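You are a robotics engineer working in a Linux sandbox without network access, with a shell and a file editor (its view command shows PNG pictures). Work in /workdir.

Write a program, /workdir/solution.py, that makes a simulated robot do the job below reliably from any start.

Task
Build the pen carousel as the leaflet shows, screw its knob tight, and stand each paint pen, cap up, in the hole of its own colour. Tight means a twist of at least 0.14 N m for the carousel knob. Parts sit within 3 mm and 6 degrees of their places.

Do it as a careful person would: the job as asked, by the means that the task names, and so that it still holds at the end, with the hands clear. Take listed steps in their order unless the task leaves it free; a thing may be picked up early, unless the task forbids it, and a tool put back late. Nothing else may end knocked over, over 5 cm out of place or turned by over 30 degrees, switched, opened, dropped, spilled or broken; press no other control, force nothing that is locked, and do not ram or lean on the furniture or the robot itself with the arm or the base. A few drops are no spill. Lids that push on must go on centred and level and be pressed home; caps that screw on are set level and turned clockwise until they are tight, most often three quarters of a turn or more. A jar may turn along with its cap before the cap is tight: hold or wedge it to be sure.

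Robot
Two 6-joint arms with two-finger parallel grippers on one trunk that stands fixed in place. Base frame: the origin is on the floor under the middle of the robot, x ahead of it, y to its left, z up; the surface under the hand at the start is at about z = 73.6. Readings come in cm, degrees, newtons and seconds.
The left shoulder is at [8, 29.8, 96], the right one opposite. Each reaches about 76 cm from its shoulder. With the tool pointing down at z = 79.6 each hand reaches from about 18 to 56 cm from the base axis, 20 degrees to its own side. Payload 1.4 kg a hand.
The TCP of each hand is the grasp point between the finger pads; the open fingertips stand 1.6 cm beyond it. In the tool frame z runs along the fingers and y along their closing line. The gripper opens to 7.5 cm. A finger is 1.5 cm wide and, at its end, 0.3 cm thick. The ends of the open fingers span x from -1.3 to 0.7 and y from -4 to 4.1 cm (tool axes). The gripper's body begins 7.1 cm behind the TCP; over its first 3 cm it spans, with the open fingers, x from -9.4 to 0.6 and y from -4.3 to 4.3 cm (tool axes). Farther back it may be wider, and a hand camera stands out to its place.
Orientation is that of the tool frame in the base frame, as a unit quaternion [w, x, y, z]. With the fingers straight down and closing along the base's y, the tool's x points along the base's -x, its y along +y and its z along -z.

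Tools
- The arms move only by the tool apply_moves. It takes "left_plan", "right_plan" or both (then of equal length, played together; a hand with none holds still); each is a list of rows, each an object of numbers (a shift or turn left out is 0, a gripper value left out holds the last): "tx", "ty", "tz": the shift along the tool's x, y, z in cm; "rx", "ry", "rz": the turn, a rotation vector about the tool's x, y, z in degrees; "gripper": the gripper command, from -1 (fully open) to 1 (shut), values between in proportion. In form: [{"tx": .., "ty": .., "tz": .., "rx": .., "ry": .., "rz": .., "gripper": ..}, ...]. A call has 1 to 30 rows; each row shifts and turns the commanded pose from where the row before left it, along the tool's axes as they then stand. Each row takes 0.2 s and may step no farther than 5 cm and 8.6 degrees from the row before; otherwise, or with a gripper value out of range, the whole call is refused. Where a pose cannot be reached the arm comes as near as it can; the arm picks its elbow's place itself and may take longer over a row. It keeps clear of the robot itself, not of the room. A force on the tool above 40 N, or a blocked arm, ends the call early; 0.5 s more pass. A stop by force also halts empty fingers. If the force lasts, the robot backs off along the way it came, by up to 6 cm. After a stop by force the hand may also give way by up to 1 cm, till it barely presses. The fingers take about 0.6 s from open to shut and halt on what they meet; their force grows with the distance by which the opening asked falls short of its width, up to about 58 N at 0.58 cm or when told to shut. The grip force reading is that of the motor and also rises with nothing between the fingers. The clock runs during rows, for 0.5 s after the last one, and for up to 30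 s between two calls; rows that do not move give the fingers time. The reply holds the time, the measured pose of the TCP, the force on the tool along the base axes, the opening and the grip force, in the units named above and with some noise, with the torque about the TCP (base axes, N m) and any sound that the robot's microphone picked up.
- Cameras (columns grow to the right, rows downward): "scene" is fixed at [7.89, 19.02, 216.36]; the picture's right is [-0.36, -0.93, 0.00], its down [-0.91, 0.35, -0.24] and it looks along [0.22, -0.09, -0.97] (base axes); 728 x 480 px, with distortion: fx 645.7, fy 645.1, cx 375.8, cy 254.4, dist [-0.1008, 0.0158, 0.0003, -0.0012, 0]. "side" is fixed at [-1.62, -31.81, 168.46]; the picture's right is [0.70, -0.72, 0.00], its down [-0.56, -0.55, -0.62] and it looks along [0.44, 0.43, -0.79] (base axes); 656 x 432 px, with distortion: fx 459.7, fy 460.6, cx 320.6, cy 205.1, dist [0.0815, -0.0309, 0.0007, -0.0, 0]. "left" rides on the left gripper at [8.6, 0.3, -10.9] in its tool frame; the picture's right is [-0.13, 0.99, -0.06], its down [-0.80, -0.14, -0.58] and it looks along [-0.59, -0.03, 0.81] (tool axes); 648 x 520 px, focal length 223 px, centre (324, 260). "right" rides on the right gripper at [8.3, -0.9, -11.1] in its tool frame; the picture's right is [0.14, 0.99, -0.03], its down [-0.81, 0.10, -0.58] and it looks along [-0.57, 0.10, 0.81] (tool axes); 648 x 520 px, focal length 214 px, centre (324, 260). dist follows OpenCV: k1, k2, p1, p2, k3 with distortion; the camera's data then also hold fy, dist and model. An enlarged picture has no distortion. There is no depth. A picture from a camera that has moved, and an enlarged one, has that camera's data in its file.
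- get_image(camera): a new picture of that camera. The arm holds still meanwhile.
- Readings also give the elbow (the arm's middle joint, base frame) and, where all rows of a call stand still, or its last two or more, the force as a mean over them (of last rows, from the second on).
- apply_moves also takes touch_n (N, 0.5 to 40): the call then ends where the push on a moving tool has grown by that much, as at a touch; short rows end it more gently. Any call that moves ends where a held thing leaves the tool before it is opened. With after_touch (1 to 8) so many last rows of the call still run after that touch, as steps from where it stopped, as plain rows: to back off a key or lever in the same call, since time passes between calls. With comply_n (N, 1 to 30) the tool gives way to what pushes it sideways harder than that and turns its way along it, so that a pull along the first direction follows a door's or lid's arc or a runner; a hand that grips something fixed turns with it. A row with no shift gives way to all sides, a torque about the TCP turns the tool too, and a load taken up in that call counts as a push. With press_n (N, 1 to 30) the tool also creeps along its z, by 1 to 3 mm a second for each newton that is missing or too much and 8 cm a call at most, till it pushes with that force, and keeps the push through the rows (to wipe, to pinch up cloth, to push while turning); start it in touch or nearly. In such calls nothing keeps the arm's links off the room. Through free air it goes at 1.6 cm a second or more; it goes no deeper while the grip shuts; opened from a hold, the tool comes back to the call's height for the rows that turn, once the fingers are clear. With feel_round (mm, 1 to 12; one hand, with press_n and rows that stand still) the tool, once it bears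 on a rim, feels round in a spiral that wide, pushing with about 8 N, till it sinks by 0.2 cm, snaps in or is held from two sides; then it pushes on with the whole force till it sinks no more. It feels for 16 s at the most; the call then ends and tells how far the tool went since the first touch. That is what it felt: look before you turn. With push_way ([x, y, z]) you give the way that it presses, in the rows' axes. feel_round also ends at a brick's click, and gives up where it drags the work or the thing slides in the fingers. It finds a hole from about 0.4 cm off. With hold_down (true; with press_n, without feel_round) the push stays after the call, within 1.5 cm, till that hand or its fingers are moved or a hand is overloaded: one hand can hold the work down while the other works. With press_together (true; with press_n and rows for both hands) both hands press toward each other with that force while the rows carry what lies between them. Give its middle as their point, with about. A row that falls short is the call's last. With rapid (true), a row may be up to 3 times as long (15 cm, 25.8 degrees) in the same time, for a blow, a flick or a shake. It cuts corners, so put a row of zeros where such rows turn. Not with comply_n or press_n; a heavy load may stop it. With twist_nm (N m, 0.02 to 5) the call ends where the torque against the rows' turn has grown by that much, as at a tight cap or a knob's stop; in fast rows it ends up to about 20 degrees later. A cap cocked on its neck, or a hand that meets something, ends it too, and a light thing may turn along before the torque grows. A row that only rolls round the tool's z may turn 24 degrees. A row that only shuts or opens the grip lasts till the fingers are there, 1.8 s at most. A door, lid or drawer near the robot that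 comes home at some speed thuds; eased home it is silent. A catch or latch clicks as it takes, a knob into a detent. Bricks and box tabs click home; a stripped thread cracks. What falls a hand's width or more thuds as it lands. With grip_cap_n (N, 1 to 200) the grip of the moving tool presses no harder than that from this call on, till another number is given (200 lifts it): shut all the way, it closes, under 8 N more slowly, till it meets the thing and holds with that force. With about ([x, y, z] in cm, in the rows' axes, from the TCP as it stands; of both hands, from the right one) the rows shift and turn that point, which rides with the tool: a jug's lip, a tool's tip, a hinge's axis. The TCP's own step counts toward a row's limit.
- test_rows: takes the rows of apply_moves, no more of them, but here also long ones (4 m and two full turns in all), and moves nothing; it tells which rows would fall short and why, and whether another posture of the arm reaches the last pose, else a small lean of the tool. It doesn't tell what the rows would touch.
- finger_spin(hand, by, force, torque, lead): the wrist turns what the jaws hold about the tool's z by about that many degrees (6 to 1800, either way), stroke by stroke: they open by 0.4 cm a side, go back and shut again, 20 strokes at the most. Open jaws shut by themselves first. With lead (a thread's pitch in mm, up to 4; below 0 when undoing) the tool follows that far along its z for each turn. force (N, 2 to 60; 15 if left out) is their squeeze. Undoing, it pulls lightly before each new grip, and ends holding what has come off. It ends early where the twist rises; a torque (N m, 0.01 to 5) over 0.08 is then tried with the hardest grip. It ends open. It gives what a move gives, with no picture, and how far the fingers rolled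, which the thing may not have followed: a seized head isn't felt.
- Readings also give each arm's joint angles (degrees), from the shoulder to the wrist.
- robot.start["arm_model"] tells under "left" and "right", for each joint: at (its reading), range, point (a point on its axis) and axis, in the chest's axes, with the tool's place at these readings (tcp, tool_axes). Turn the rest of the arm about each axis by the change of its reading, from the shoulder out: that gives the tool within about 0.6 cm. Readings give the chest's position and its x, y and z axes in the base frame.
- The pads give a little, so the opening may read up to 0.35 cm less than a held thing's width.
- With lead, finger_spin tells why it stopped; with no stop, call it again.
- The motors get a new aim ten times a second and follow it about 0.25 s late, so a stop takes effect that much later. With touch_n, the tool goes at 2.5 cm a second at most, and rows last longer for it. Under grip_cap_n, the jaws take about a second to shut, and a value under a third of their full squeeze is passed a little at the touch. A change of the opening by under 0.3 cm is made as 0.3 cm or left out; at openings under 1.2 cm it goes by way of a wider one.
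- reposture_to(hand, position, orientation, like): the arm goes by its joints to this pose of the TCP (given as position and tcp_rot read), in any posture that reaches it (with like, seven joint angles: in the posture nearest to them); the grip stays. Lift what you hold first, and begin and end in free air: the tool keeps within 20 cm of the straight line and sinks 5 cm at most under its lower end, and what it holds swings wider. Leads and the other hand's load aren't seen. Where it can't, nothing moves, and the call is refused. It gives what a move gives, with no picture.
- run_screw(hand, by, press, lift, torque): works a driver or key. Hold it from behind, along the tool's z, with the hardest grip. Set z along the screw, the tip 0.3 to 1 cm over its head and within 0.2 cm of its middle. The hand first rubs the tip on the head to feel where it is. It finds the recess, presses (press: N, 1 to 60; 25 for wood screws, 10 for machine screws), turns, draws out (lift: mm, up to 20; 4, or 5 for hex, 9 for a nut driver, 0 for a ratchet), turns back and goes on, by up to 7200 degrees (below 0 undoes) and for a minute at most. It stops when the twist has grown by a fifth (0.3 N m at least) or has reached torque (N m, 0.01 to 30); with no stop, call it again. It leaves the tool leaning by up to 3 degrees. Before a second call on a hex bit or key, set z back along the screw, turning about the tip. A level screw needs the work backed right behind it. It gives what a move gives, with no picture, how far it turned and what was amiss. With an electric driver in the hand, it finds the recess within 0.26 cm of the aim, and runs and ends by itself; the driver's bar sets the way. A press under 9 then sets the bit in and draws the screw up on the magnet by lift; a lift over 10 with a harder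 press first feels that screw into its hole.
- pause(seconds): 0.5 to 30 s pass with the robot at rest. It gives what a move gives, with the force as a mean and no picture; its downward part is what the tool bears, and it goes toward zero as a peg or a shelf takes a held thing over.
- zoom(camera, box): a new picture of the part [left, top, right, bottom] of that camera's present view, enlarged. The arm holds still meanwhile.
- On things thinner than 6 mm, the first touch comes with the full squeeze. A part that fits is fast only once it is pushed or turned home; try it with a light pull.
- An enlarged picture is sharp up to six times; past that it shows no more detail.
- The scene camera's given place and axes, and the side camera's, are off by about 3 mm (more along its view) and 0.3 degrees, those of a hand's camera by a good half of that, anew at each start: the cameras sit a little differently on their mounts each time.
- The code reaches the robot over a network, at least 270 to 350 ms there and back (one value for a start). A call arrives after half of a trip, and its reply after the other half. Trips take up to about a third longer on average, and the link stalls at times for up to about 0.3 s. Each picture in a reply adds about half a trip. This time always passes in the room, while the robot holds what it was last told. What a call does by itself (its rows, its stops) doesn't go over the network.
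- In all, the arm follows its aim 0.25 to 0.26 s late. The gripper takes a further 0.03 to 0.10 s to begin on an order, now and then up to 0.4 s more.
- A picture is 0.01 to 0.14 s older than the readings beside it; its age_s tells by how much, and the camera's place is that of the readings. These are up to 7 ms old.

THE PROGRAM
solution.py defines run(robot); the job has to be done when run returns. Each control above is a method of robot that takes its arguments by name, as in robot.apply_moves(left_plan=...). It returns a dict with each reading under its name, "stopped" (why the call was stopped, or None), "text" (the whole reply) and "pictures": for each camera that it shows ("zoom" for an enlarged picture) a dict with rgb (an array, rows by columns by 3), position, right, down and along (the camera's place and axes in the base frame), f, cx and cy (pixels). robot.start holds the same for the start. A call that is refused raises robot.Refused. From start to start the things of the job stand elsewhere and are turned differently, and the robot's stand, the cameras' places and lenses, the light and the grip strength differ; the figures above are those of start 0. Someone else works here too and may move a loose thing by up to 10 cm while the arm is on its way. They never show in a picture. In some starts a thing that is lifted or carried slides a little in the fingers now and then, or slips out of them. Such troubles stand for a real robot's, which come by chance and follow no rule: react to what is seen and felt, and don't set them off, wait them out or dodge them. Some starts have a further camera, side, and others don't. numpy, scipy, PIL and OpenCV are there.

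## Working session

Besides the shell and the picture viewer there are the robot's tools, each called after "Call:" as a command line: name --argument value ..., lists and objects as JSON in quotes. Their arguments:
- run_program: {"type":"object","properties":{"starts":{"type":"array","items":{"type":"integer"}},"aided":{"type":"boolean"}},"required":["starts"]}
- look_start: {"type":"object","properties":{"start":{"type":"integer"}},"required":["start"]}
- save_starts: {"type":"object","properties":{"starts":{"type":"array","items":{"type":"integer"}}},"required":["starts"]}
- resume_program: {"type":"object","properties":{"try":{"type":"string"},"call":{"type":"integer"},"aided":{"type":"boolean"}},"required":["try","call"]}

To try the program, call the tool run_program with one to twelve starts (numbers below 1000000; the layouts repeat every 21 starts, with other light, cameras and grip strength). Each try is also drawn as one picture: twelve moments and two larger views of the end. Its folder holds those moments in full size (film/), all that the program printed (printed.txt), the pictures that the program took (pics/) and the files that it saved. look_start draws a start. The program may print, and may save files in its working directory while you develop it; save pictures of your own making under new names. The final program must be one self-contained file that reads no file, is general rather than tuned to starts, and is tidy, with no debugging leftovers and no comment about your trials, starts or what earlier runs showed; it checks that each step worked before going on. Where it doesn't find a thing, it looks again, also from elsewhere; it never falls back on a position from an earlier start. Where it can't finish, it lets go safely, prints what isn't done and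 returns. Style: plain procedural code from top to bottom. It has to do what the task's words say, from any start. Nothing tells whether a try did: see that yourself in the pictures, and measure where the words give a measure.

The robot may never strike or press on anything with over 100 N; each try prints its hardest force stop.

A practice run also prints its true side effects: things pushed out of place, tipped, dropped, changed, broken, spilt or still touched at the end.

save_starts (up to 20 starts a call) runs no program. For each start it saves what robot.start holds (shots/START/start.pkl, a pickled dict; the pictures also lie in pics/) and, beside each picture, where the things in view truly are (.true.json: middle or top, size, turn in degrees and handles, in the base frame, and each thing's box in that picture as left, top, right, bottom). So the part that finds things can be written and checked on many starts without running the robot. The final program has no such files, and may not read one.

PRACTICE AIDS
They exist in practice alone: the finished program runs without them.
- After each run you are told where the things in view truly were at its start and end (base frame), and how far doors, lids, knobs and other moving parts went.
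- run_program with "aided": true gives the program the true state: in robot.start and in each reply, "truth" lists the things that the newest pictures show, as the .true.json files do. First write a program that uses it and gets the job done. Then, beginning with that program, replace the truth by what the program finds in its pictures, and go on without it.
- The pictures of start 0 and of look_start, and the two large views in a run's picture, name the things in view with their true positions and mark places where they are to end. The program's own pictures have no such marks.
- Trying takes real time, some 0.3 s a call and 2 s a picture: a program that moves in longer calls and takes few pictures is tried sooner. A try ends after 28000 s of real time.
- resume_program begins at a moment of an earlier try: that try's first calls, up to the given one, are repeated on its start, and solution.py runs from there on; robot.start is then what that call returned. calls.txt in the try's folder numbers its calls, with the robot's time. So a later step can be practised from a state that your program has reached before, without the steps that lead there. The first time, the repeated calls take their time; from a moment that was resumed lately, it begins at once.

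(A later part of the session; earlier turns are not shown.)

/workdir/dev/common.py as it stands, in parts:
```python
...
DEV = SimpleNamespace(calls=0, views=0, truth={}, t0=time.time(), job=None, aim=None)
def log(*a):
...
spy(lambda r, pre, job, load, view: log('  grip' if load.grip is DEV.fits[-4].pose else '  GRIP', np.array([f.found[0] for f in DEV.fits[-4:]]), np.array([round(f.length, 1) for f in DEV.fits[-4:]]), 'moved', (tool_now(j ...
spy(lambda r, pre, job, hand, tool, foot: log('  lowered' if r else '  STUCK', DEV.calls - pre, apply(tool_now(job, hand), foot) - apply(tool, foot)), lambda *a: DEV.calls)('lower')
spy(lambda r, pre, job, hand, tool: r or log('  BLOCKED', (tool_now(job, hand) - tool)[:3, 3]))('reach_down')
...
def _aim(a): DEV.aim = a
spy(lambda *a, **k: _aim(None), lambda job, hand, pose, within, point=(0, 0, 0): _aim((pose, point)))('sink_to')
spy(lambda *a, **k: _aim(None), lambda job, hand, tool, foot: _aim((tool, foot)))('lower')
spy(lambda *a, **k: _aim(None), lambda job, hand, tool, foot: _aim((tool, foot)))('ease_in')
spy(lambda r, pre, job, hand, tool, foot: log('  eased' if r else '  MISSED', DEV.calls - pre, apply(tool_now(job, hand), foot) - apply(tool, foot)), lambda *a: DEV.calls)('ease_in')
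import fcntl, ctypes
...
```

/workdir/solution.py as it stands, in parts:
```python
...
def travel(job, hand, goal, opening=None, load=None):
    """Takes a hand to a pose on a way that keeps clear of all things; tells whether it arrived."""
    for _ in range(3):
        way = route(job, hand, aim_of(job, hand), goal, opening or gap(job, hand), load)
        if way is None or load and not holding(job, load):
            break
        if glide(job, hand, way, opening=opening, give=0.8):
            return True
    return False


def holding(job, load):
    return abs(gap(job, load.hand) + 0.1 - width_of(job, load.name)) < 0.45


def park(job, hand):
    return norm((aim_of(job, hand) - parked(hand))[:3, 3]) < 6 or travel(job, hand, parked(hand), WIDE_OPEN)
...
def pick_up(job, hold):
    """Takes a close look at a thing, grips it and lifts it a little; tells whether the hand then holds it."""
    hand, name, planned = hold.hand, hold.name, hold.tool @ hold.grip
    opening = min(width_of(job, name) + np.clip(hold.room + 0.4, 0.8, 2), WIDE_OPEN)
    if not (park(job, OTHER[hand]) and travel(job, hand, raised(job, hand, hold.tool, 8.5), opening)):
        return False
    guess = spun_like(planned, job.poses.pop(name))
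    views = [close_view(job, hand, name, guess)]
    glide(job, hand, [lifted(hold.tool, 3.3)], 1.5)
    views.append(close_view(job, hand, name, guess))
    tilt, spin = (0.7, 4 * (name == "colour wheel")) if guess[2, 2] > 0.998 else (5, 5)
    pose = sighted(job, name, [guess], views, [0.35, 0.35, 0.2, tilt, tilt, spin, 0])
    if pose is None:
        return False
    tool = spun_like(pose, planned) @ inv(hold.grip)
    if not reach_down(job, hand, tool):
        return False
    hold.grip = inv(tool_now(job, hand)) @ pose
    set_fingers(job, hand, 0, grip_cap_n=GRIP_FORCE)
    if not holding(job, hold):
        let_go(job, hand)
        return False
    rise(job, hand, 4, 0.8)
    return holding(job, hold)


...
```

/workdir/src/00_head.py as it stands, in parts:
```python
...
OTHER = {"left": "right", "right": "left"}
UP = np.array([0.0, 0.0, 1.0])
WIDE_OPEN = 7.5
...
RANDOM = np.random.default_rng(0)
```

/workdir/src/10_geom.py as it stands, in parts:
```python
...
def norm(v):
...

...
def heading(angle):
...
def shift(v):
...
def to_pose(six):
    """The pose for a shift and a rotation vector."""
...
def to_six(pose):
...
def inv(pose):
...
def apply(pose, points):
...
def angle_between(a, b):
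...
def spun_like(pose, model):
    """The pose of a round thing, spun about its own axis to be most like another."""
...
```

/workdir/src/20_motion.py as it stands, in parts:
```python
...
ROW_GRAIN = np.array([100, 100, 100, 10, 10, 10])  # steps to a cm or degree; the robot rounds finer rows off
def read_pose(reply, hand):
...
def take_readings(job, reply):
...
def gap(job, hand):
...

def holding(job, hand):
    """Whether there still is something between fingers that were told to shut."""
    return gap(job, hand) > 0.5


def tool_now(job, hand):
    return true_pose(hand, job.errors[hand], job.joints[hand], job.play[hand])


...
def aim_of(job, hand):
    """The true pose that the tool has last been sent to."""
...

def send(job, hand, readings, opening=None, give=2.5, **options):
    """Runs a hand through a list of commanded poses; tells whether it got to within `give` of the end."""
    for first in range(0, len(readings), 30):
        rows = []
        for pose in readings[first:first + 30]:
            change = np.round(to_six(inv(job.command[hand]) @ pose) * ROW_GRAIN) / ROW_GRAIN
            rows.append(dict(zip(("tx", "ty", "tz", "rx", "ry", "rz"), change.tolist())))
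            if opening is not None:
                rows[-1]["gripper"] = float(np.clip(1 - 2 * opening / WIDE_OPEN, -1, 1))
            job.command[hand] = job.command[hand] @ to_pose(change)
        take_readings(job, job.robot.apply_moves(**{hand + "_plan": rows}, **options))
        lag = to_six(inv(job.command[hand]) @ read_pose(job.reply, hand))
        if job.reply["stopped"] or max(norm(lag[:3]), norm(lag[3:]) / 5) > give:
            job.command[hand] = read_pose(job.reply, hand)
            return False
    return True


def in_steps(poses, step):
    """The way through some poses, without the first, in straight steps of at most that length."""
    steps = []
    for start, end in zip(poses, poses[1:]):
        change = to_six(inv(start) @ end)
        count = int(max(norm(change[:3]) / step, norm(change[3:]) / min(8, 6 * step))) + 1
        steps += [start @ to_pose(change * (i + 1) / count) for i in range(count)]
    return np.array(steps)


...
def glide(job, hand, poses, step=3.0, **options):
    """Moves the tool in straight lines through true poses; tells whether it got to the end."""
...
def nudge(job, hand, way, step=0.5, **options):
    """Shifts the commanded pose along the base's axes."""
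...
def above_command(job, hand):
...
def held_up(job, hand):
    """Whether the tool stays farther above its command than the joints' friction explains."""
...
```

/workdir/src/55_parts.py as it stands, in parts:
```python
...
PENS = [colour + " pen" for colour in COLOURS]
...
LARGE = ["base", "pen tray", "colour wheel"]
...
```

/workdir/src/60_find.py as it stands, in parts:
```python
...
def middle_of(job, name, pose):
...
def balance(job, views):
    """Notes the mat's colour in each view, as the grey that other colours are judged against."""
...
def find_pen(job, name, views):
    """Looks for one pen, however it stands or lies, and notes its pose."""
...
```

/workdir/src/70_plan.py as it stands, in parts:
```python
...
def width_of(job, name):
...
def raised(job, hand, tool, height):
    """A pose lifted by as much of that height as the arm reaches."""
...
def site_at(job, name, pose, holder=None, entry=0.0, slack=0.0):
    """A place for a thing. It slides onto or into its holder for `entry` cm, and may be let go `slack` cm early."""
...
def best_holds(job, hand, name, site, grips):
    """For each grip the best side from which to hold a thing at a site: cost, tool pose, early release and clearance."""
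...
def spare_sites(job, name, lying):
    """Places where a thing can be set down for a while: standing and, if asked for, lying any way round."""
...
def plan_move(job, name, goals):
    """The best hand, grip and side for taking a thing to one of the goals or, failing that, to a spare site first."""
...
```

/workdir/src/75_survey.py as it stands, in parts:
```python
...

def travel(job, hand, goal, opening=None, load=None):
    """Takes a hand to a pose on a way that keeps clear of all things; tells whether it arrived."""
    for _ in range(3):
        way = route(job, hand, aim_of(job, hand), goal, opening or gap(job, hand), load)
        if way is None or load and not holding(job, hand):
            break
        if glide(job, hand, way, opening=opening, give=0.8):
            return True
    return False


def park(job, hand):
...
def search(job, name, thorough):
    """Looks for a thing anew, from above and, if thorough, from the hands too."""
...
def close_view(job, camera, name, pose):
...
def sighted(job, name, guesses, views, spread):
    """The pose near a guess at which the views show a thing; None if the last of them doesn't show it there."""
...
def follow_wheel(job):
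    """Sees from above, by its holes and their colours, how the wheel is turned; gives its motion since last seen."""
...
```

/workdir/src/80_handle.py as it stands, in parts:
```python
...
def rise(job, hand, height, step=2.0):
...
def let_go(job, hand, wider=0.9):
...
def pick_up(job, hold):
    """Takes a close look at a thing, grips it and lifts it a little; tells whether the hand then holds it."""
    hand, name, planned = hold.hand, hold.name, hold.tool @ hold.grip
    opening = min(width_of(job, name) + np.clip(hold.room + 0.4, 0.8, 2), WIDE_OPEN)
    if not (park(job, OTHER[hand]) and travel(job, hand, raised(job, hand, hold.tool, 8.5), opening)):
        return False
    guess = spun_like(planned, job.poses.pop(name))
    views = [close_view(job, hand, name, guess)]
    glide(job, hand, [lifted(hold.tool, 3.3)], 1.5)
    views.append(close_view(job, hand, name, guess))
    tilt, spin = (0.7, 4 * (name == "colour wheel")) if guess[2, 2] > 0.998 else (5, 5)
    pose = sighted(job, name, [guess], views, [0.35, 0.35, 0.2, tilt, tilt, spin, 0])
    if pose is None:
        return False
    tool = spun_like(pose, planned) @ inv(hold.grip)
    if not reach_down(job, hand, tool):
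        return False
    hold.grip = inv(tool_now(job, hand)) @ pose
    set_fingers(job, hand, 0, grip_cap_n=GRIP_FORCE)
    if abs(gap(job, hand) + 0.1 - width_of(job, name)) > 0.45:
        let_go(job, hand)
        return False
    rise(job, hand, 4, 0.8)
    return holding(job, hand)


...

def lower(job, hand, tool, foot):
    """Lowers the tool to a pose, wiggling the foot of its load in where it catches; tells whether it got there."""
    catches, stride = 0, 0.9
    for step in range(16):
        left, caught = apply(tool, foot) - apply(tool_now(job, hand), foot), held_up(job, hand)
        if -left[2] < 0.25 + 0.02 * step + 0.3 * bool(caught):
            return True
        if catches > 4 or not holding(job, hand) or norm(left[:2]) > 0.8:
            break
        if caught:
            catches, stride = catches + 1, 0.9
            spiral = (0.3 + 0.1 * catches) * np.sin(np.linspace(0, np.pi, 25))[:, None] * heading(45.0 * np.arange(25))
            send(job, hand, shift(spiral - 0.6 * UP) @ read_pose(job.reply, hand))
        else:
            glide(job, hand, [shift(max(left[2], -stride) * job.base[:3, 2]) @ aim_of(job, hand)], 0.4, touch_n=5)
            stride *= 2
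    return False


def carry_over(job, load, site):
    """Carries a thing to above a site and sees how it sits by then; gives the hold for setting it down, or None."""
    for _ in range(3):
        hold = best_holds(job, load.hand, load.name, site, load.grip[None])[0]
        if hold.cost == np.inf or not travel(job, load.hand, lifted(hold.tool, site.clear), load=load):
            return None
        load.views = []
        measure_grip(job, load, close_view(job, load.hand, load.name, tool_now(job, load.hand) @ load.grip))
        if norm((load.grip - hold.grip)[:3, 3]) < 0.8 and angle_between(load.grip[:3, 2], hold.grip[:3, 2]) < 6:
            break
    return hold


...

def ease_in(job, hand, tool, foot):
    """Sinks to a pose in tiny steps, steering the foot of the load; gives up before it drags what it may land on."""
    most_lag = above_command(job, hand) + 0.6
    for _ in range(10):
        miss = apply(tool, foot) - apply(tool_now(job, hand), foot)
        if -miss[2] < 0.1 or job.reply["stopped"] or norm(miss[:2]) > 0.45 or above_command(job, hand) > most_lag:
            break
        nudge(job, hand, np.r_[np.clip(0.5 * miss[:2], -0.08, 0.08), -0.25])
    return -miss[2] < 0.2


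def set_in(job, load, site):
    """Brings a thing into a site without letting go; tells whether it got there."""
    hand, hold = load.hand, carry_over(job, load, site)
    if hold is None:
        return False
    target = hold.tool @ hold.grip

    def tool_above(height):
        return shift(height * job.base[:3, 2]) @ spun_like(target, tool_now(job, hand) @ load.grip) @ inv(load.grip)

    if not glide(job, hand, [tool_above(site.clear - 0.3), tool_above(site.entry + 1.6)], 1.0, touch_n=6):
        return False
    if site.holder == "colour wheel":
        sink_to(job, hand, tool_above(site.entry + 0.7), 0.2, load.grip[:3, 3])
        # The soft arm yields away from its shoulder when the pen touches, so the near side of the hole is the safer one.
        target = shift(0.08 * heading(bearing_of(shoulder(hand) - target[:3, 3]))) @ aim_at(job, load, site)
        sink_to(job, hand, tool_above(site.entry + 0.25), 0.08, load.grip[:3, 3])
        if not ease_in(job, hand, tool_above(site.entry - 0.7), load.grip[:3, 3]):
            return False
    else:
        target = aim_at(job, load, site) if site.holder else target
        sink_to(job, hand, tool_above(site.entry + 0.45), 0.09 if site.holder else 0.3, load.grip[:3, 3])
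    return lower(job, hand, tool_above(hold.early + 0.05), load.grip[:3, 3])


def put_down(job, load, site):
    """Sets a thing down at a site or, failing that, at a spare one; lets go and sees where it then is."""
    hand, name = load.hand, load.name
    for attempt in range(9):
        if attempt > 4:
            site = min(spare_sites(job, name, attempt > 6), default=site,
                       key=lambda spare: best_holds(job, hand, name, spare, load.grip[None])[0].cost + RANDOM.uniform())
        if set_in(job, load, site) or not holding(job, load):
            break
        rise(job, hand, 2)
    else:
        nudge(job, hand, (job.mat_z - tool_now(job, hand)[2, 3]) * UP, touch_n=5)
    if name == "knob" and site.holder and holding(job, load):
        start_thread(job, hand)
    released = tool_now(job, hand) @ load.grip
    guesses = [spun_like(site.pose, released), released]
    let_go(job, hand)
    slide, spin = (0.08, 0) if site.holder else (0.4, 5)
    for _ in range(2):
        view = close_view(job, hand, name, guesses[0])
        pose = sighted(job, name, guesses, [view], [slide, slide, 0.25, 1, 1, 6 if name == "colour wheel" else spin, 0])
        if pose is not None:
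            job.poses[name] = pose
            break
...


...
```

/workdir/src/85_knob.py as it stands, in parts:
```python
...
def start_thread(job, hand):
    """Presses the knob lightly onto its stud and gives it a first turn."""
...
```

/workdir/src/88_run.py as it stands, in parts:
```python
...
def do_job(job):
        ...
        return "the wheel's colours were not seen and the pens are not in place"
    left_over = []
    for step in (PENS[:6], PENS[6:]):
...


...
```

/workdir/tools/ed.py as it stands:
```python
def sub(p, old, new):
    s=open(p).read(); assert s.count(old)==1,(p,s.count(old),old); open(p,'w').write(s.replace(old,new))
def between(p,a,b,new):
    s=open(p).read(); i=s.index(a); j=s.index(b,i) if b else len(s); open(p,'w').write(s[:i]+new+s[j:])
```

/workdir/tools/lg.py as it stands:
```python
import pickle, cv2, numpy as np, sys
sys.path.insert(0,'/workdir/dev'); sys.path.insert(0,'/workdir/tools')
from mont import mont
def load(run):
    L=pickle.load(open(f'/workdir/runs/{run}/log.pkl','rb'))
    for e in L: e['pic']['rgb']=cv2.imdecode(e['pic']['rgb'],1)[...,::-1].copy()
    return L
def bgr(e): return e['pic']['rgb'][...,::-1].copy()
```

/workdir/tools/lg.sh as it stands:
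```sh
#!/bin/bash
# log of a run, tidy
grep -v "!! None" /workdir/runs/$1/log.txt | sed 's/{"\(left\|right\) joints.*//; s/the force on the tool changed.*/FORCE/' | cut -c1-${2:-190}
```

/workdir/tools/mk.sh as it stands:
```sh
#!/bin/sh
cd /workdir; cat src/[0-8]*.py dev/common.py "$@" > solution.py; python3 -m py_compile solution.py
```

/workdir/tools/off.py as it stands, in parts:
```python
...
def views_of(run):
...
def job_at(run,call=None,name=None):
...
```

```bash
cd /workdir && tools/lg.sh 020_start42 170 | sed -n 60,130p
```

```text
[245 v72] done brass collar tries 1 cpu 38.52 wall 463.14 MB 262
[245 v72] BRING knob home_sites
[245 v72]  plan ('left', 35, 0.0, 2.3, 'base', array([46.61, 10.14, 90.02]))
[250 v74]   sighted knob l [0.5  0.57] moved [0.13 0.15 0.17] [ 0.42  0.61 -0.01] 
[257 v75]   grip [0.64 0.62 0.63] [13.5 13.2 13.2] moved [ 0.25 -0.04  0.22] [-0.52 -0.27 -0.48] gap 2.91 
[259 v76]   grip [0.6  0.61 0.62] [12.4 11.4 12.3] moved [ 0.05 -0.03 -0.03] [1.08 0.15 1.39] gap 2.91 
[262 v76]   lowered 1 [ 0.13 -0.05  0.18]
[268 v77]   sighted knob l [0.54] moved [ 0.01 -0.04  0.01] [ 0.05 -0.13 -0.  ] 
[268 v77] done knob tries 1 cpu 39.29 wall 526.17 MB 262
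[361 v77]   !! stopped in row 9 (left hand): the torque grew by the amount asked; the commanded pose is now the measured one {'stopped in row 9 (left hand)': 'the torque 
[373 v77]   final twist 0.23 20
[376 v78]   sighted knob l [0.56] moved [-0.01  0.04  0.03] [-0.28  0.06 -0.  ] 
[376 v78] tightened True 108
[379 v79]   sighted colour wheel s [0.74] moved [ 0.16  0.03 -0.24] [ 0.   -0.   -0.35] truth d[ 0.25 -0.24 -0.03] tilt 0
[379 v79]   wheel turned -60.35
[379 v79] BRING blue pen home_sites
[379 v79]  plan ('right', 50, 0.0, 2.6, 'colour wheel', array([40.85, 10.93, 78.12]))
[384 v81]   sighted blue pen r [0.72 0.64] moved [ 0.26 -0.1  -0.01] [-0.15 -0.01  0.  ] truth d[-0.15 -0.28  0.15] tilt 0
[390 v82]   sighted colour wheel s [0.75] moved [ 0.16  0.03 -0.27] [-0. -0.  0.] truth d[ 0.25 -0.24 -0.06] tilt 0
[390 v82]   wheel turned 0.0
[392 v83]   grip [0.84 0.84 0.85] [26.4 26.7 26.2] moved [0.28 0.21 0.14] [ 0.76 -0.71  0.54] gap 1.18 truth d[ 0.18 -0.26  0.14] tilt 0
[394 v84]   grip [0.81 0.83 0.84] [25.5 25.1 25.5] moved [ 0.01  0.02 -0.01] [-1.4  -0.15 -1.21] gap 1.18 truth d[ 0.2  -0.26  0.09] tilt 1
[394 v84]   sighted colour wheel r [0.6] moved [ 0.05 -0.01 -0.  ] [ 0.    0.   -0.02] truth d[ 0.15 -0.28  0.21] tilt 0
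[400 v84]   lowered 3 [ 0.11 -0.11 -0.1 ]
[403 v85]   sighted blue pen r [0.68] moved [-0.   -0.06 -0.17] [ 0.04  0.82 -0.  ] truth d[ 0.07 -0.22  0.01] tilt 0
[403 v85] done blue pen tries 1 cpu 41.92 wall 1175.46 MB 262
[403 v85] BRING teal pen home_sites
[403 v85]  plan ('right', 45, 0.0, 1.4, 'colour wheel', array([41.22,  7.96, 78.13]))
[407 v87]   sighted teal pen r [0.73 0.63] moved [-0.08 -0.    0.01] [ 0.06  1.72 -0.01] truth d[-0.31 -0.3   0.14] tilt 0
[414 v88]   sighted colour wheel s [0.73] moved [ 0.17  0.02 -0.24] [-0.   -0.    0.92] truth d[ 0.26 -0.25 -0.03] tilt 0
[414 v88]   wheel turned 0.92
[416 v89]   grip [0.63 0.72 0.75] [23.2 22.9 24.9] moved [0.1  0.03 0.1 ] [-0.52  0.9  -0.94] gap 1.18 truth d[ 0.03 -0.43  0.1 ] tilt 2
[418 v90]   grip [0.62 0.66 0.67] [21.9 21.4 22.3] moved [-0.06 -0.07 -0.01] [-0.92  0.1  -0.62] gap 1.18 truth d[ 0.03 -0.66  0.13] tilt 2
[418 v90]   sighted colour wheel r [0.58] moved [ 0.1  -0.07  0.05] [ 0.    0.   -0.06] truth d[ 0.19 -0.34  0.26] tilt 0
[423 v90]   STUCK 2 [0.79 1.35 4.26]
[427 v91]   grip [0.74 0.72 0.73] [25.2 24.4 24.4] moved [-0.    0.05  0.02] [0.68 0.87 0.83] gap 1.18 truth d[ 0.17 -0.08  0.17] tilt 1
[429 v92]   grip [0.71 0.71 0.72] [25.8 25.1 24.4] moved [ 0.02 -0.02 -0.02] [-0.19  0.12 -0.38] gap 1.18 truth d[ 0.2  -0.17  0.1 ] tilt 1
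[429 v92]   sighted colour wheel r [0.58] moved [ 0.1  -0.02  0.03] [ 0.    0.01 -3.19] truth d[ 0.2  -0.39  0.24] tilt 0
[434 v92]   lowered 3 [0.02 0.11 0.02]
[437 v93]   sighted teal pen r [0.66] moved [ 0.06  0.08 -0.13] [-0.    0.33  0.  ] truth d[ 0.01 -0.14  0.05] tilt 0
[437 v93] done teal pen tries 1 cpu 44.12 wall 1265.06 MB 262
[437 v93] BRING green pen home_sites
[437 v93]  plan ('right', 55, 0.0, 3.0, 'colour wheel', array([42.84,  5.72, 78.12]))
[441 v95]   sighted green pen r [0.75 0.68] moved [ 0.23 -0.22  0.02] [-0.13 -1.19 -0.  ] truth d[-0.13 -0.31  0.17] tilt 0
[447 v96]   sighted colour wheel s [0.73] moved [ 0.22  0.04 -0.26] [-0. -0.  1.] truth d[ 0.31 -0.33 -0.04] tilt 0
[447 v96]   wheel turned 1.0
[448 v96]   !! stopped in row 15 (right hand): the held thing left the tool; the commanded pose is now the measured one {'heard': 'thud', 'stopped in row 15 (right hand)'
[448 v96]   NO TRAVEL
[451 v97]   UNSEEN green pen r [0.12] moved [ 0.2  -0.11  0.64] [-2.54  0.11  0.01] truth d[-0.87 15.35  4.02] tilt 0
[453 v98]   UNSEEN green pen r [0.] moved [-0.1  -0.08 -0.44] [-0.21  0.76 -0.  ] truth d[-1.16 15.38  2.94] tilt 0
[466 v108]  SEARCH green pen False (array([48.11, 42.71, 76.  ]), array([ 0.77, -0.63,  0.04]), 'truth d[ 9.32 48.23 -5.25] tilt 0')
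[466 v108]  plan None
[530 v146]  SEARCH green pen True False
[594 v184]  SEARCH green pen True False
[658 v222]  SEARCH green pen True False
[658 v222] FAILED green pen tries 5 cpu 79.01 wall 1523.48 MB 262
[658 v222] BRING orange pen home_sites
[658 v222]  plan ('left', 45, 0.1, 1.0, 'colour wheel', array([48.62,  4.72, 78.11]))
[663 v224]   sighted orange pen l [0.82 0.78] moved [-0.17  0.01  0.09] [ 1.41 -0.91 -0.01] truth d[ 0.01 -0.57  0.14] tilt 0
[669 v225]   sighted colour wheel s [0.73] moved [ 0.22  0.04 -0.25] [-0.   -0.    0.03] truth d[ 0.31 -0.33 -0.04] tilt 0
[669 v225]   wheel turned 0.03
[671 v226]   grip [0.73 0.67 0.72] [24.4 22.8 24.3] moved [ 0.51 -0.29  0.23] [-0.99 -1.79 -0.6 ] gap 1.15 truth d[ 0.09 -0.27  0.15] tilt 1
[673 v227]   grip [0.79 0.78 0.79] [25.6 26.1 26.2] moved [ 0.   -0.01 -0.  ] [-1.01 -0.11 -1.12] gap 1.15 truth d[ 0.24 -0.29  0.17] tilt 0
[673 v227]   sighted colour wheel l [0.33] moved [0.14 0.02 0.03] [-0.   -0.    0.26] truth d[ 0.23 -0.35  0.25] tilt 0
[678 v227]   lowered 3 [ 0.01  0.03 -0.02]
[681 v228]   sighted orange pen l [0.75] moved [-0.22  0.15  0.01] [ 1.42 -1.05  0.02] truth d[-0.15 -0.22  0.17] tilt 0
[681 v228] done orange pen tries 1 cpu 80.45 wall 1569.18 MB 262
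[681 v228] BRING red pen home_sites
[681 v228]  plan ('left', 45, 0.0, 1.0, 'colour wheel', array([51.07,  6.48, 78.1 ]))
[685 v230]   sighted red pen l [0.78 0.76] moved [ 0.09 -0.05  0.07] [-0.23  0.19 -0.01] truth d[ 0.38 -0.51  0.13] tilt 0
[691 v231]   sighted colour wheel s [0.73] moved [ 0.22  0.04 -0.23] [ 0.   0.  -0.1] truth d[ 0.31 -0.33 -0.02] tilt 0
```

```bash
cd /workdir && cat > /tmp/e.py <<'EOF'
import sys; sys.path.insert(0,'tools')
from ed import *
p='src/20_motion.py'
between(p,'def holding','def tool_now','')
between(p,'def send','def in_steps','''def send(job, hand, readings, opening=None, give=2.5, **options):
    """Runs a hand through a list of commanded poses; tells whether it got to within `give` of the end."""
    for first in range(0, len(readings), 30):
        rows, before = [], job.command[hand]
        for pose in readings[first:first + 30]:
            change = np.round(to_six(inv(job.command[hand]) @ pose) * ROW_GRAIN) / ROW_GRAIN
            rows.append(dict(zip(("tx", "ty", "tz", "rx", "ry", "rz"), change.tolist())))
            if opening is not None:
                rows[-1]["gripper"] = float(np.clip(1 - 2 * opening / WIDE_OPEN, -1, 1))
            job.command[hand] = job.command[hand] @ to_pose(change)
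        try:
            take_readings(job, job.robot.apply_moves(**{hand + "_plan": rows}, **options))
        except job.robot.Refused:
            job.command[hand] = before
            return False
        lag = to_six(inv(job.command[hand]) @ read_pose(job.reply, hand))
        if job.reply["stopped"] or max(norm(lag[:3]), norm(lag[3:]) / 5) > give:
            job.command[hand] = read_pose(job.reply, hand)
            return False
    return True


''')
p='src/75_survey.py'
sub(p,'load and not holding(job, hand):','load and not holding(job, load):')
sub(p,'def travel(','''def holding(job, load):
    return gap(job, load.hand) > 0.65 * width_of(job, load.name)


def travel(''')
p='src/80_handle.py'
sub(p,'    return holding(job, hand)','    return holding(job, hold)')
between(p,'def lower','def carry_over','''def foot_miss(job, load, tool):
    """The way from where the foot of a load is to where a tool pose would have it."""
    return ((tool - tool_now(job, load.hand)) @ load.grip)[:3, 3]


def lower(job, load, tool):
    """Lowers the tool to a pose, wiggling its load in where it catches; tells whether it got there."""
    hand, catches, stride = load.hand, 0, 0.9
    for step in range(16):
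        miss, caught = foot_miss(job, load, tool), held_up(job, hand)
        if not holding(job, load):
            break
        if -miss[2] < 0.25 + 0.02 * step + 0.3 * bool(caught):
            return True
        if catches > 4 or norm(miss[:2]) > 0.8:
            break
        if caught:
            catches, stride = catches + 1, 0.9
            spiral = (0.3 + 0.1 * catches) * np.sin(np.linspace(0, np.pi, 25))[:, None] * heading(45.0 * np.arange(25))
            send(job, hand, shift(spiral - 0.6 * UP) @ read_pose(job.reply, hand))
        else:
            glide(job, hand, [shift(max(miss[2], -stride) * job.base[:3, 2]) @ aim_of(job, hand)], 0.4, touch_n=5)
            stride *= 2
    return False


''')
between(p,'def ease_in','def set_in','''def ease_in(job, load, tool):
    """Sinks to a pose in tiny steps, steering the foot of the load; gives up before it drags what it may land on."""
    most_lag = above_command(job, load.hand) + 0.6
    for _ in range(10):
        miss = foot_miss(job, load, tool)
        if -miss[2] < 0.1 or job.reply["stopped"] or norm(miss[:2]) > 0.45 or above_command(job, load.hand) > most_lag:
            break
        nudge(job, load.hand, np.r_[np.clip(0.5 * miss[:2], -0.08, 0.08), -0.25])
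    return -miss[2] < 0.2


''')
sub(p,'ease_in(job, hand, tool_above(site.entry - 0.7), load.grip[:3, 3])','ease_in(job, load, tool_above(site.entry - 0.7))')
sub(p,'lower(job, hand, tool_above(hold.early + 0.05), load.grip[:3, 3])','lower(job, load, tool_above(hold.early + 0.05))')
between(p,'def put_down',None,'''def release(job, load, site):
    """Lets go of a thing at a site, and sees where it then is."""
    hand, name = load.hand, load.name
    if name == "knob" and site.holder:
        start_thread(job, hand)
    released = tool_now(job, hand) @ load.grip
    guesses = [spun_like(site.pose, released), released]
    wider, slide, spin = (0.9, 0.08, 0) if site.holder else (2.0, 0.4, 5)
    let_go(job, hand, wider)
    for _ in range(2):
        view = close_view(job, hand, name, guesses[0])
        pose = sighted(job, name, guesses, [view], [slide, slide, 0.25, 1, 1, 6 if name == "colour wheel" else spin, 0])
        if pose is not None:
            job.poses[name] = pose
            break
        rise(job, hand, 4)


def put_down(job, load, site):
    """Sets a thing down at a site or, failing that, at a spare one or on whatever lies below it."""
    hand, name = load.hand, load.name
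    for attempt in range(9):
        if attempt > 4:
            site = min(spare_sites(job, name, attempt > 6), default=site,
                       key=lambda spare: best_holds(job, hand, name, spare, load.grip[None])[0].cost + RANDOM.uniform())
        if set_in(job, load, site):
            return release(job, load, site)
        if not holding(job, load):
            break
        rise(job, hand, 2)
    else:
        nudge(job, hand, (job.mat_z - tool_now(job, hand)[2, 3]) * UP, touch_n=5)
    let_go(job, hand)


def arrived(pose, site):
    """Whether a thing sits at a site; the knob may have sunk onto its thread."""
    x, y, z = apply(inv(site.pose), pose[:3, 3])
    return np.hypot(x, y) < 0.55 and -1.2 < z < 0.45 and angle_between(pose[:3, 2], site.pose[:3, 2]) < 5


def pen_in_the_way(job, name):
    """The pen next to a small part, if the wheel is there to hold it for a while."""
    away = {pen: norm((job.poses[pen] - job.poses[name])[:2, 3]) for pen in PENS if pen in job.poses}
    if name not in PENS + LARGE and "colour wheel" in job.poses and min(away.values(), default=np.inf) < 15:
        return min(away, key=away.get)


def bring(job, name, sites_of):
    """Puts a thing at one of the sites that a function lists for it; tells whether it was seen there in the end."""
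    searches, aside = 0, []
    for job.setbacks in range(14):
        if name not in job.poses:
            if searches > 3:
                break
            search(job, name, searches > 0 or name in PENS)
            searches += 1
            continue
        goals = sites_of(job, name)
        for goal in goals:
            if arrived(job.poses[name], goal):
                job.poses[name] = spun_like(goal.pose, job.poses[name])
                for pen in aside:
                    bring(job, pen, rack_sites)
                return True
        hold, site = plan_move(job, name, goals)
        if hold is None:
            pen = pen_in_the_way(job, name)
            if pen and bring(job, pen, wheel_sites):
                aside.append(pen)
            else:
                del job.poses[name]
        elif pick_up(job, hold):
            searches = 0
            motion = follow_wheel(job) if site.holder == "colour wheel" else None
            if motion is not None:
                site = site_at(job, name, motion @ site.pose, site.holder, site.entry, site.slack)
            put_down(job, hold, site)
    return False
''')
sub(p,'''    if not (park(job, OTHER[hand]) and travel(job, hand, raised(job, hand, hold.tool, 8.5), opening)):
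        return False''','''    if not (park(job, OTHER[hand]) and travel(job, hand, raised(job, hand, hold.tool, 8.5), opening)):
        park(job, hand)
        return False''')
p='src/88_run.py'
between(p,'    left_over = []','def run','''    pens = PENS
    for _ in range(2):
        pens = [pen for pen in pens if not bring(job, pen, home_sites)]
    return pens and "not in place: " + ", ".join(pens)


''')
p='dev/common.py'
sub(p,"lambda r, pre, job, hand, tool, foot: log('  lowered' if r else '  STUCK', DEV.calls - pre, apply(tool_now(job, hand), foot) - apply(tool, foot))","lambda r, pre, job, load, tool: log('  lowered' if r else '  STUCK', DEV.calls - pre, -foot_miss(job, load, tool))")
sub(p,"lambda r, pre, job, hand, tool, foot: log('  eased' if r else '  MISSED', DEV.calls - pre, apply(tool_now(job, hand), foot) - apply(tool, foot))","lambda r, pre, job, load, tool: log('  eased' if r else '  MISSED', DEV.calls - pre, -foot_miss(job, load, tool))")
sub(p,"lambda job, hand, tool, foot: _aim((tool, foot)))('lower')","lambda job, load, tool: _aim((tool, load.grip[:3, 3])))('lower')")
sub(p,"lambda job, hand, tool, foot: _aim((tool, foot)))('ease_in')","lambda job, load, tool: _aim((tool, load.grip[:3, 3])))('ease_in')")
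EOF
python3 /tmp/e.py; grep -n "holding" src/*.py; cat tools/t11.py; cat tools/t41.py
```

```text
src/75_survey.py:15:def holding(job, load):
src/75_survey.py:23:        if way is None or load and not holding(job, load):
src/80_handle.py:48:    return holding(job, hold)
src/80_handle.py:74:        if not holding(job, load):
src/80_handle.py:179:        if not holding(job, load):
from off import *
J=pickle.load(open('jobs.pkl','rb'));O=pickle.load(open('pens.pkl','rb'))
def parked_(hand): return tool_pose(shoulder(hand)+24*heading(85*SIDE[hand])+6*UP,85*SIDE[hand],12)
def getjob(i):
    job=J[i];_,P,seen,T=O[i];job.play={'left':0,'right':0};job.setbacks=0
    m=norm((PEN_TINTS-PEN_TINTS.mean(0))[:,None]-(seen-seen.mean(0)))**2;job.poses.update(zip(PENS,P[linear_sum_assignment(m)[1]]));return job
def lean_of(g): return round(np.degrees(np.arctan2(-g[0,2],-g[2,2])))
if __name__=='__main__':
  for i in ([int(a)+21 for a in sys.argv[2:]] or J):
    job=getjob(i);t=time.process_time();at={h:parked(h) for h in SIDE};out=[];last=[None];L=[]
    def go(n,f):
        aside=[]
        for k in range(5):
            G=f(job,n);m,site=plan_move(job,n,G)
            if m is None:
                p=min(PENS,key=lambda p:norm((job.poses[p]-job.poses[n])[:2,3]));out.append(n+' NOPLAN '+p)
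                if n in PENS: return
                go(p,wheel_sites);aside.append(p);continue
            h=m.hand;put=best_holds(job,h,n,site,m.grip[None])[0];home=any(site is g for g in G);w=width_of(job,n);bad=''
            if last[0] and last[0]!=h:
                if route(job,last[0],at[last[0]],parked(last[0]),7.5,None) is None: bad+=' NOPARK'
                at[last[0]]=parked(last[0])
            if route(job,h,at[h],lifted(m.tool,7),w+1.6,None) is None: bad+=' NOGO'
            if route(job,h,lifted(m.tool,4),lifted(put.tool,site.clear),w,m) is None: bad+=' NOCARRY'
            at[h]=lifted(put.tool,put.early+5);last[0]=h;L.append(f'{h[0]}{lean_of(m.grip)}')
            if bad or m.cost+put.cost>float(sys.argv[1]) or not home: out.append(f'{n[:7]} {h[0]}{lean_of(m.grip)} c{m.cost:.1f}+{put.cost:.1f} rm{m.room:.1f}/{put.room:.1f} e{put.early:.1f} J5 {arm_joints(h,m.tool)[4]:.0f}/{arm_joints(h,put.tool)[4]:.0f}'+bad+('' if home else f' VIA{site.pose[:3,3].round()}{site.pose[:3,2].round(1)}'))
            job.poses[n]=site.pose@turn('z',i*77.)
            if home: break
        for p in aside: go(p,rack_sites)
    for n in list(SEATS)+PENS:
        go(n,home_sites)
        if n=='knob': h,S=best_stroke(job);L.append(f'[{h[0]}{len(S)*10-10}@{angle_between(S[0,:3,2],-UP):.0f}]');job.poses[n]=job.base@shift(job.scale*SEATS[n]*UP)
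    print(i%21,round(time.process_time()-t,1),' '.join(L),'\n    '*bool(out)+' | '.join(out),flush=True)
from off import *
out=[]; ref=pickle.load(open('/workdir/runs/penref.pkl','rb'))
good={k:v for k,v in ref.items() if k[1] not in PENS[-3:] or k[0]=='58'}
import os
if os.path.exists('/workdir/runs/penref2.pkl'): good=pickle.load(open('/workdir/runs/penref2.pkl','rb'))
for s in sys.argv[1:]:
    run=f'021_start{s}';V=views_of(run);job=job_at(run,name='rec2');S=V[job.span[0]:job.span[1]]
    S=[v for v in S if v.camera=='scene' or v.f<1.05*job.lenses[v.camera]['f']]; balance(job,S); T=S[-1].truth; P0=dict(job.poses)
    for name in [p for p in PENS if p not in P0]:
        job.poses={**P0,**{k[1]:v for k,v in good.items() if k[0]==s and k[1]!=name}}
        t0=time.process_time(); find_pen(job,name,S); pose=job.poses.pop(name,None)
        F=sorted(enumerate(job.finds),key=lambda f:-f[1][0]); P=F[0][1][2]; t=T.get(name)
        G=F[:1]+[f for f in F if norm(middle_of(job,name,f[1][2])-middle_of(job,name,P))>3][:1]
        print(s,name,[(i,round(float(f[0]),2),f[3]) for i,f in G],'at',middle_of(job,name,P).round(1),round(angle_between(P[:3,2],UP)),t and (middle_of(job,name,P)-t['centre']).round(1),(s,name) in good and norm((good[s,name]-P)[:3,3]).round(2),round(time.process_time()-t0,1),flush=True)
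        out.append((s,name,[f for i,f in F]))
pickle.dump(out,open(f'/tmp/penfinds{sys.argv[1]}.pkl','wb'))
```

```bash
cd /workdir/tools && export OPENBLAS_NUM_THREADS=1 && cat > t41b.py <<'EOF'
from off import *
good=pickle.load(open('/workdir/runs/penref2.pkl','rb'))
for s in sys.argv[1:]:
    run=f'021_start{s}';V=views_of(run);job=job_at(run,name='rec2');S=V[job.span[0]:job.span[1]]
    S=[v for v in S if v.camera=='scene' or v.f<1.05*job.lenses[v.camera]['f']]; balance(job,S); T=S[-1].truth; P0=dict(job.poses)
    for name in [p for p in PENS if p not in P0]:
        job.poses={**P0,**{k[1]:v for k,v in good.items() if k[0]==s and k[1]!=name}}
        t0=time.process_time(); find_pen(job,name,S); P=job.poses.pop(name,None)
        print(s,name,P is not None and (middle_of(job,name,P).round(1),round(angle_between(P[:3,2],UP)),(s,name) in good and norm((good[s,name]-P)[:3,3]).round(2)),round(time.process_time()-t0,1),flush=True)
EOF
ls ../runs | grep 021; (timeout 500 python3 t11.py 6 > /tmp/t11.txt 2>&1 &) ; timeout 500 python3 t41b.py 58 55; sleep 100; cat /tmp/t11.txt
```

```text
021_start51
021_start52
021_start55
021_start56
021_start58
021_start59
021_start61
58 orange pen (array([33.6, 14.8, 75.2]), 90, np.float64(0.02)) 6.4
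58 yellow pen (array([47.1,  1.8, 78.2]), 92, np.float64(0.62)) 4.7
58 teal pen (array([56.1,  0.5, 83.1]), 17, np.float64(0.03)) 6.2
58 blue pen (array([37.5, 65.6, 77.6]), 91, np.float64(0.02)) 6.2
58 black pen (array([47. ,  3.4, 82.2]), 8, np.float64(0.01)) 6.3
58 white pen (array([49.9, 46.1, 81.6]), 0, np.float64(0.01)) 6.2
55 orange pen False 6.6
55 yellow pen (array([47.4, 21.9, 75.4]), 90, np.float64(0.01)) 6.6
55 blue pen (array([ 63. , -10.2,  74.3]), 91, np.float64(9.07)) 5.8
55 pink pen (array([58.6, 28.7, 81.3]), 0, np.float64(0.01)) 6.0
55 brown pen (array([53.6, -7. , 81.2]), 1, np.float64(0.0)) 6.0
55 black pen (array([61.4, 32.4, 81.5]), 0, np.float64(0.01)) 6.2
0 13.4 r45 l50 l40 l35 l35 r35 l35 l35 [l140@20] l45 l45 l35 l55 r60 r60 l50 r50 l45 l50 l60 r45 
1 12.9 r50 l50 l70 r35 r35 r40 r35 r35 [l120@35] r50 l50 r55 l45 r35 r45 l35 l40 l45 r55 r45 r40 
2 10.8 l-25 l50 l-25 l35 l25 l5 l20 l5 [l150@20] l50 l50 l50 l50 l50 l45 l50 l40 l30 l35 l50 l45 
3 11.3 r50 r50 r50 l35 l30 l-25 l35 l35 [l150@20] l50 l50 l65 r65 l45 l45 l55 l50 l65 l50 l40 l45 
4 10.9 r50 l50 l35 l35 l35 l40 l30 l35 [l140@25] l45 l65 l30 r65 r60 l50 r55 l45 l55 l50 l45 l55 
5 13.2 r50 l50 r45 r35 r35 r35 l35 l35 [r120@30] r50 r35 l50 l45 l40 l45 r50 r45 r50 l55 l50 r55 
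6 15.7 r50 l50 r-55 r35 l35 l35 r30 r35 [l140@30] r50 l45 l50 l50 r35 r40 r40 l40 r50 l40 r50 l45 
    short s r-55 c3.9+4.8 rm0.7/0.8 e2.4 J5 -16/-54
7 12.6 r50 l50 r40 l35 l30 r45 l40 r45 [l150@20] r70 r65 r55 r50 l50 l50 l55 l55 l50 l45 l30 l30 
8 13.8 l50 r50 l40 l35 l35 l35 l35 l40 [l140@25] r45 l40 l40 l45 l50 r50 r45 r55 l50 l40 r40 r50 
9 13.2 r50 l50 l45 r35 l35 l30 l30 l35 [l120@35] r50 l45 l40 l40 l50 r55 r50 l50 r50 l50 r50 l55 
10 12.8 l50 r50 l40 l35 l35 r35 r35 l35 [l140@30] l50 r50 l65 l50 l35 l40 r60 l40 l50 l50 r50 r50 
11 21.0 r50 r50 r50 r50 r35 r50 r50 l35 r35 l35 r35 r35 [r120@35] l50 r50 r50 l50 r50 l45 l50 l45 r50 r50 l50 r45 
    short spacer NOPLAN orange pen | short spacer NOPLAN yellow pen
```

```bash
cd /workdir && sleep 60; tail -n +15 /tmp/t11.txt; tools/mk.sh; python3 -m pyflakes solution.py 2>/dev/null | head; df -h /workdir | tail -1; free -m
```

```text
12 29.1 l50 l50 r40 r35 r35 l35 r40 r-120 r55 [l120@35] l45 r50 l50 r50 r45 l50 r55 l45 l65 l45 l40 r50 
    knob r-120 c0.4+0.6 rm2.8/3.0 e0.0 J5 13/-19 VIA[ 31. -29.  77.][-0.3 -1.   0. ]
13 11.8 r50 r45 r40 l35 l35 r35 l35 r35 [l140@40] l50 l60 l45 r55 r55 r50 l45 l50 l65 l45 l65 l45 
14 14.6 l50 r50 l45 r35 r35 l35 l45 l35 [l120@30] r50 r40 r45 l35 r50 l45 l55 r50 l50 l50 r50 l35 
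15 14.0 r50 l50 l45 r35 l35 l35 l35 r35 [l140@30] l45 l50 l45 l55 r50 r55 l35 r60 r55 r50 l45 r45 
16 10.6 l-25 l50 l-30 l35 l5 l20 l45 l40 [l150@20] l45 l45 l50 l45 l50 l55 l50 l35 l25 l35 l35 l45 
/dev/vda        252G  4.5G   77G   6% /
               total        used        free      shared  buff/cache   available
Mem:            3984         447        3345          13         422        3537
Swap:              0           0           0
```

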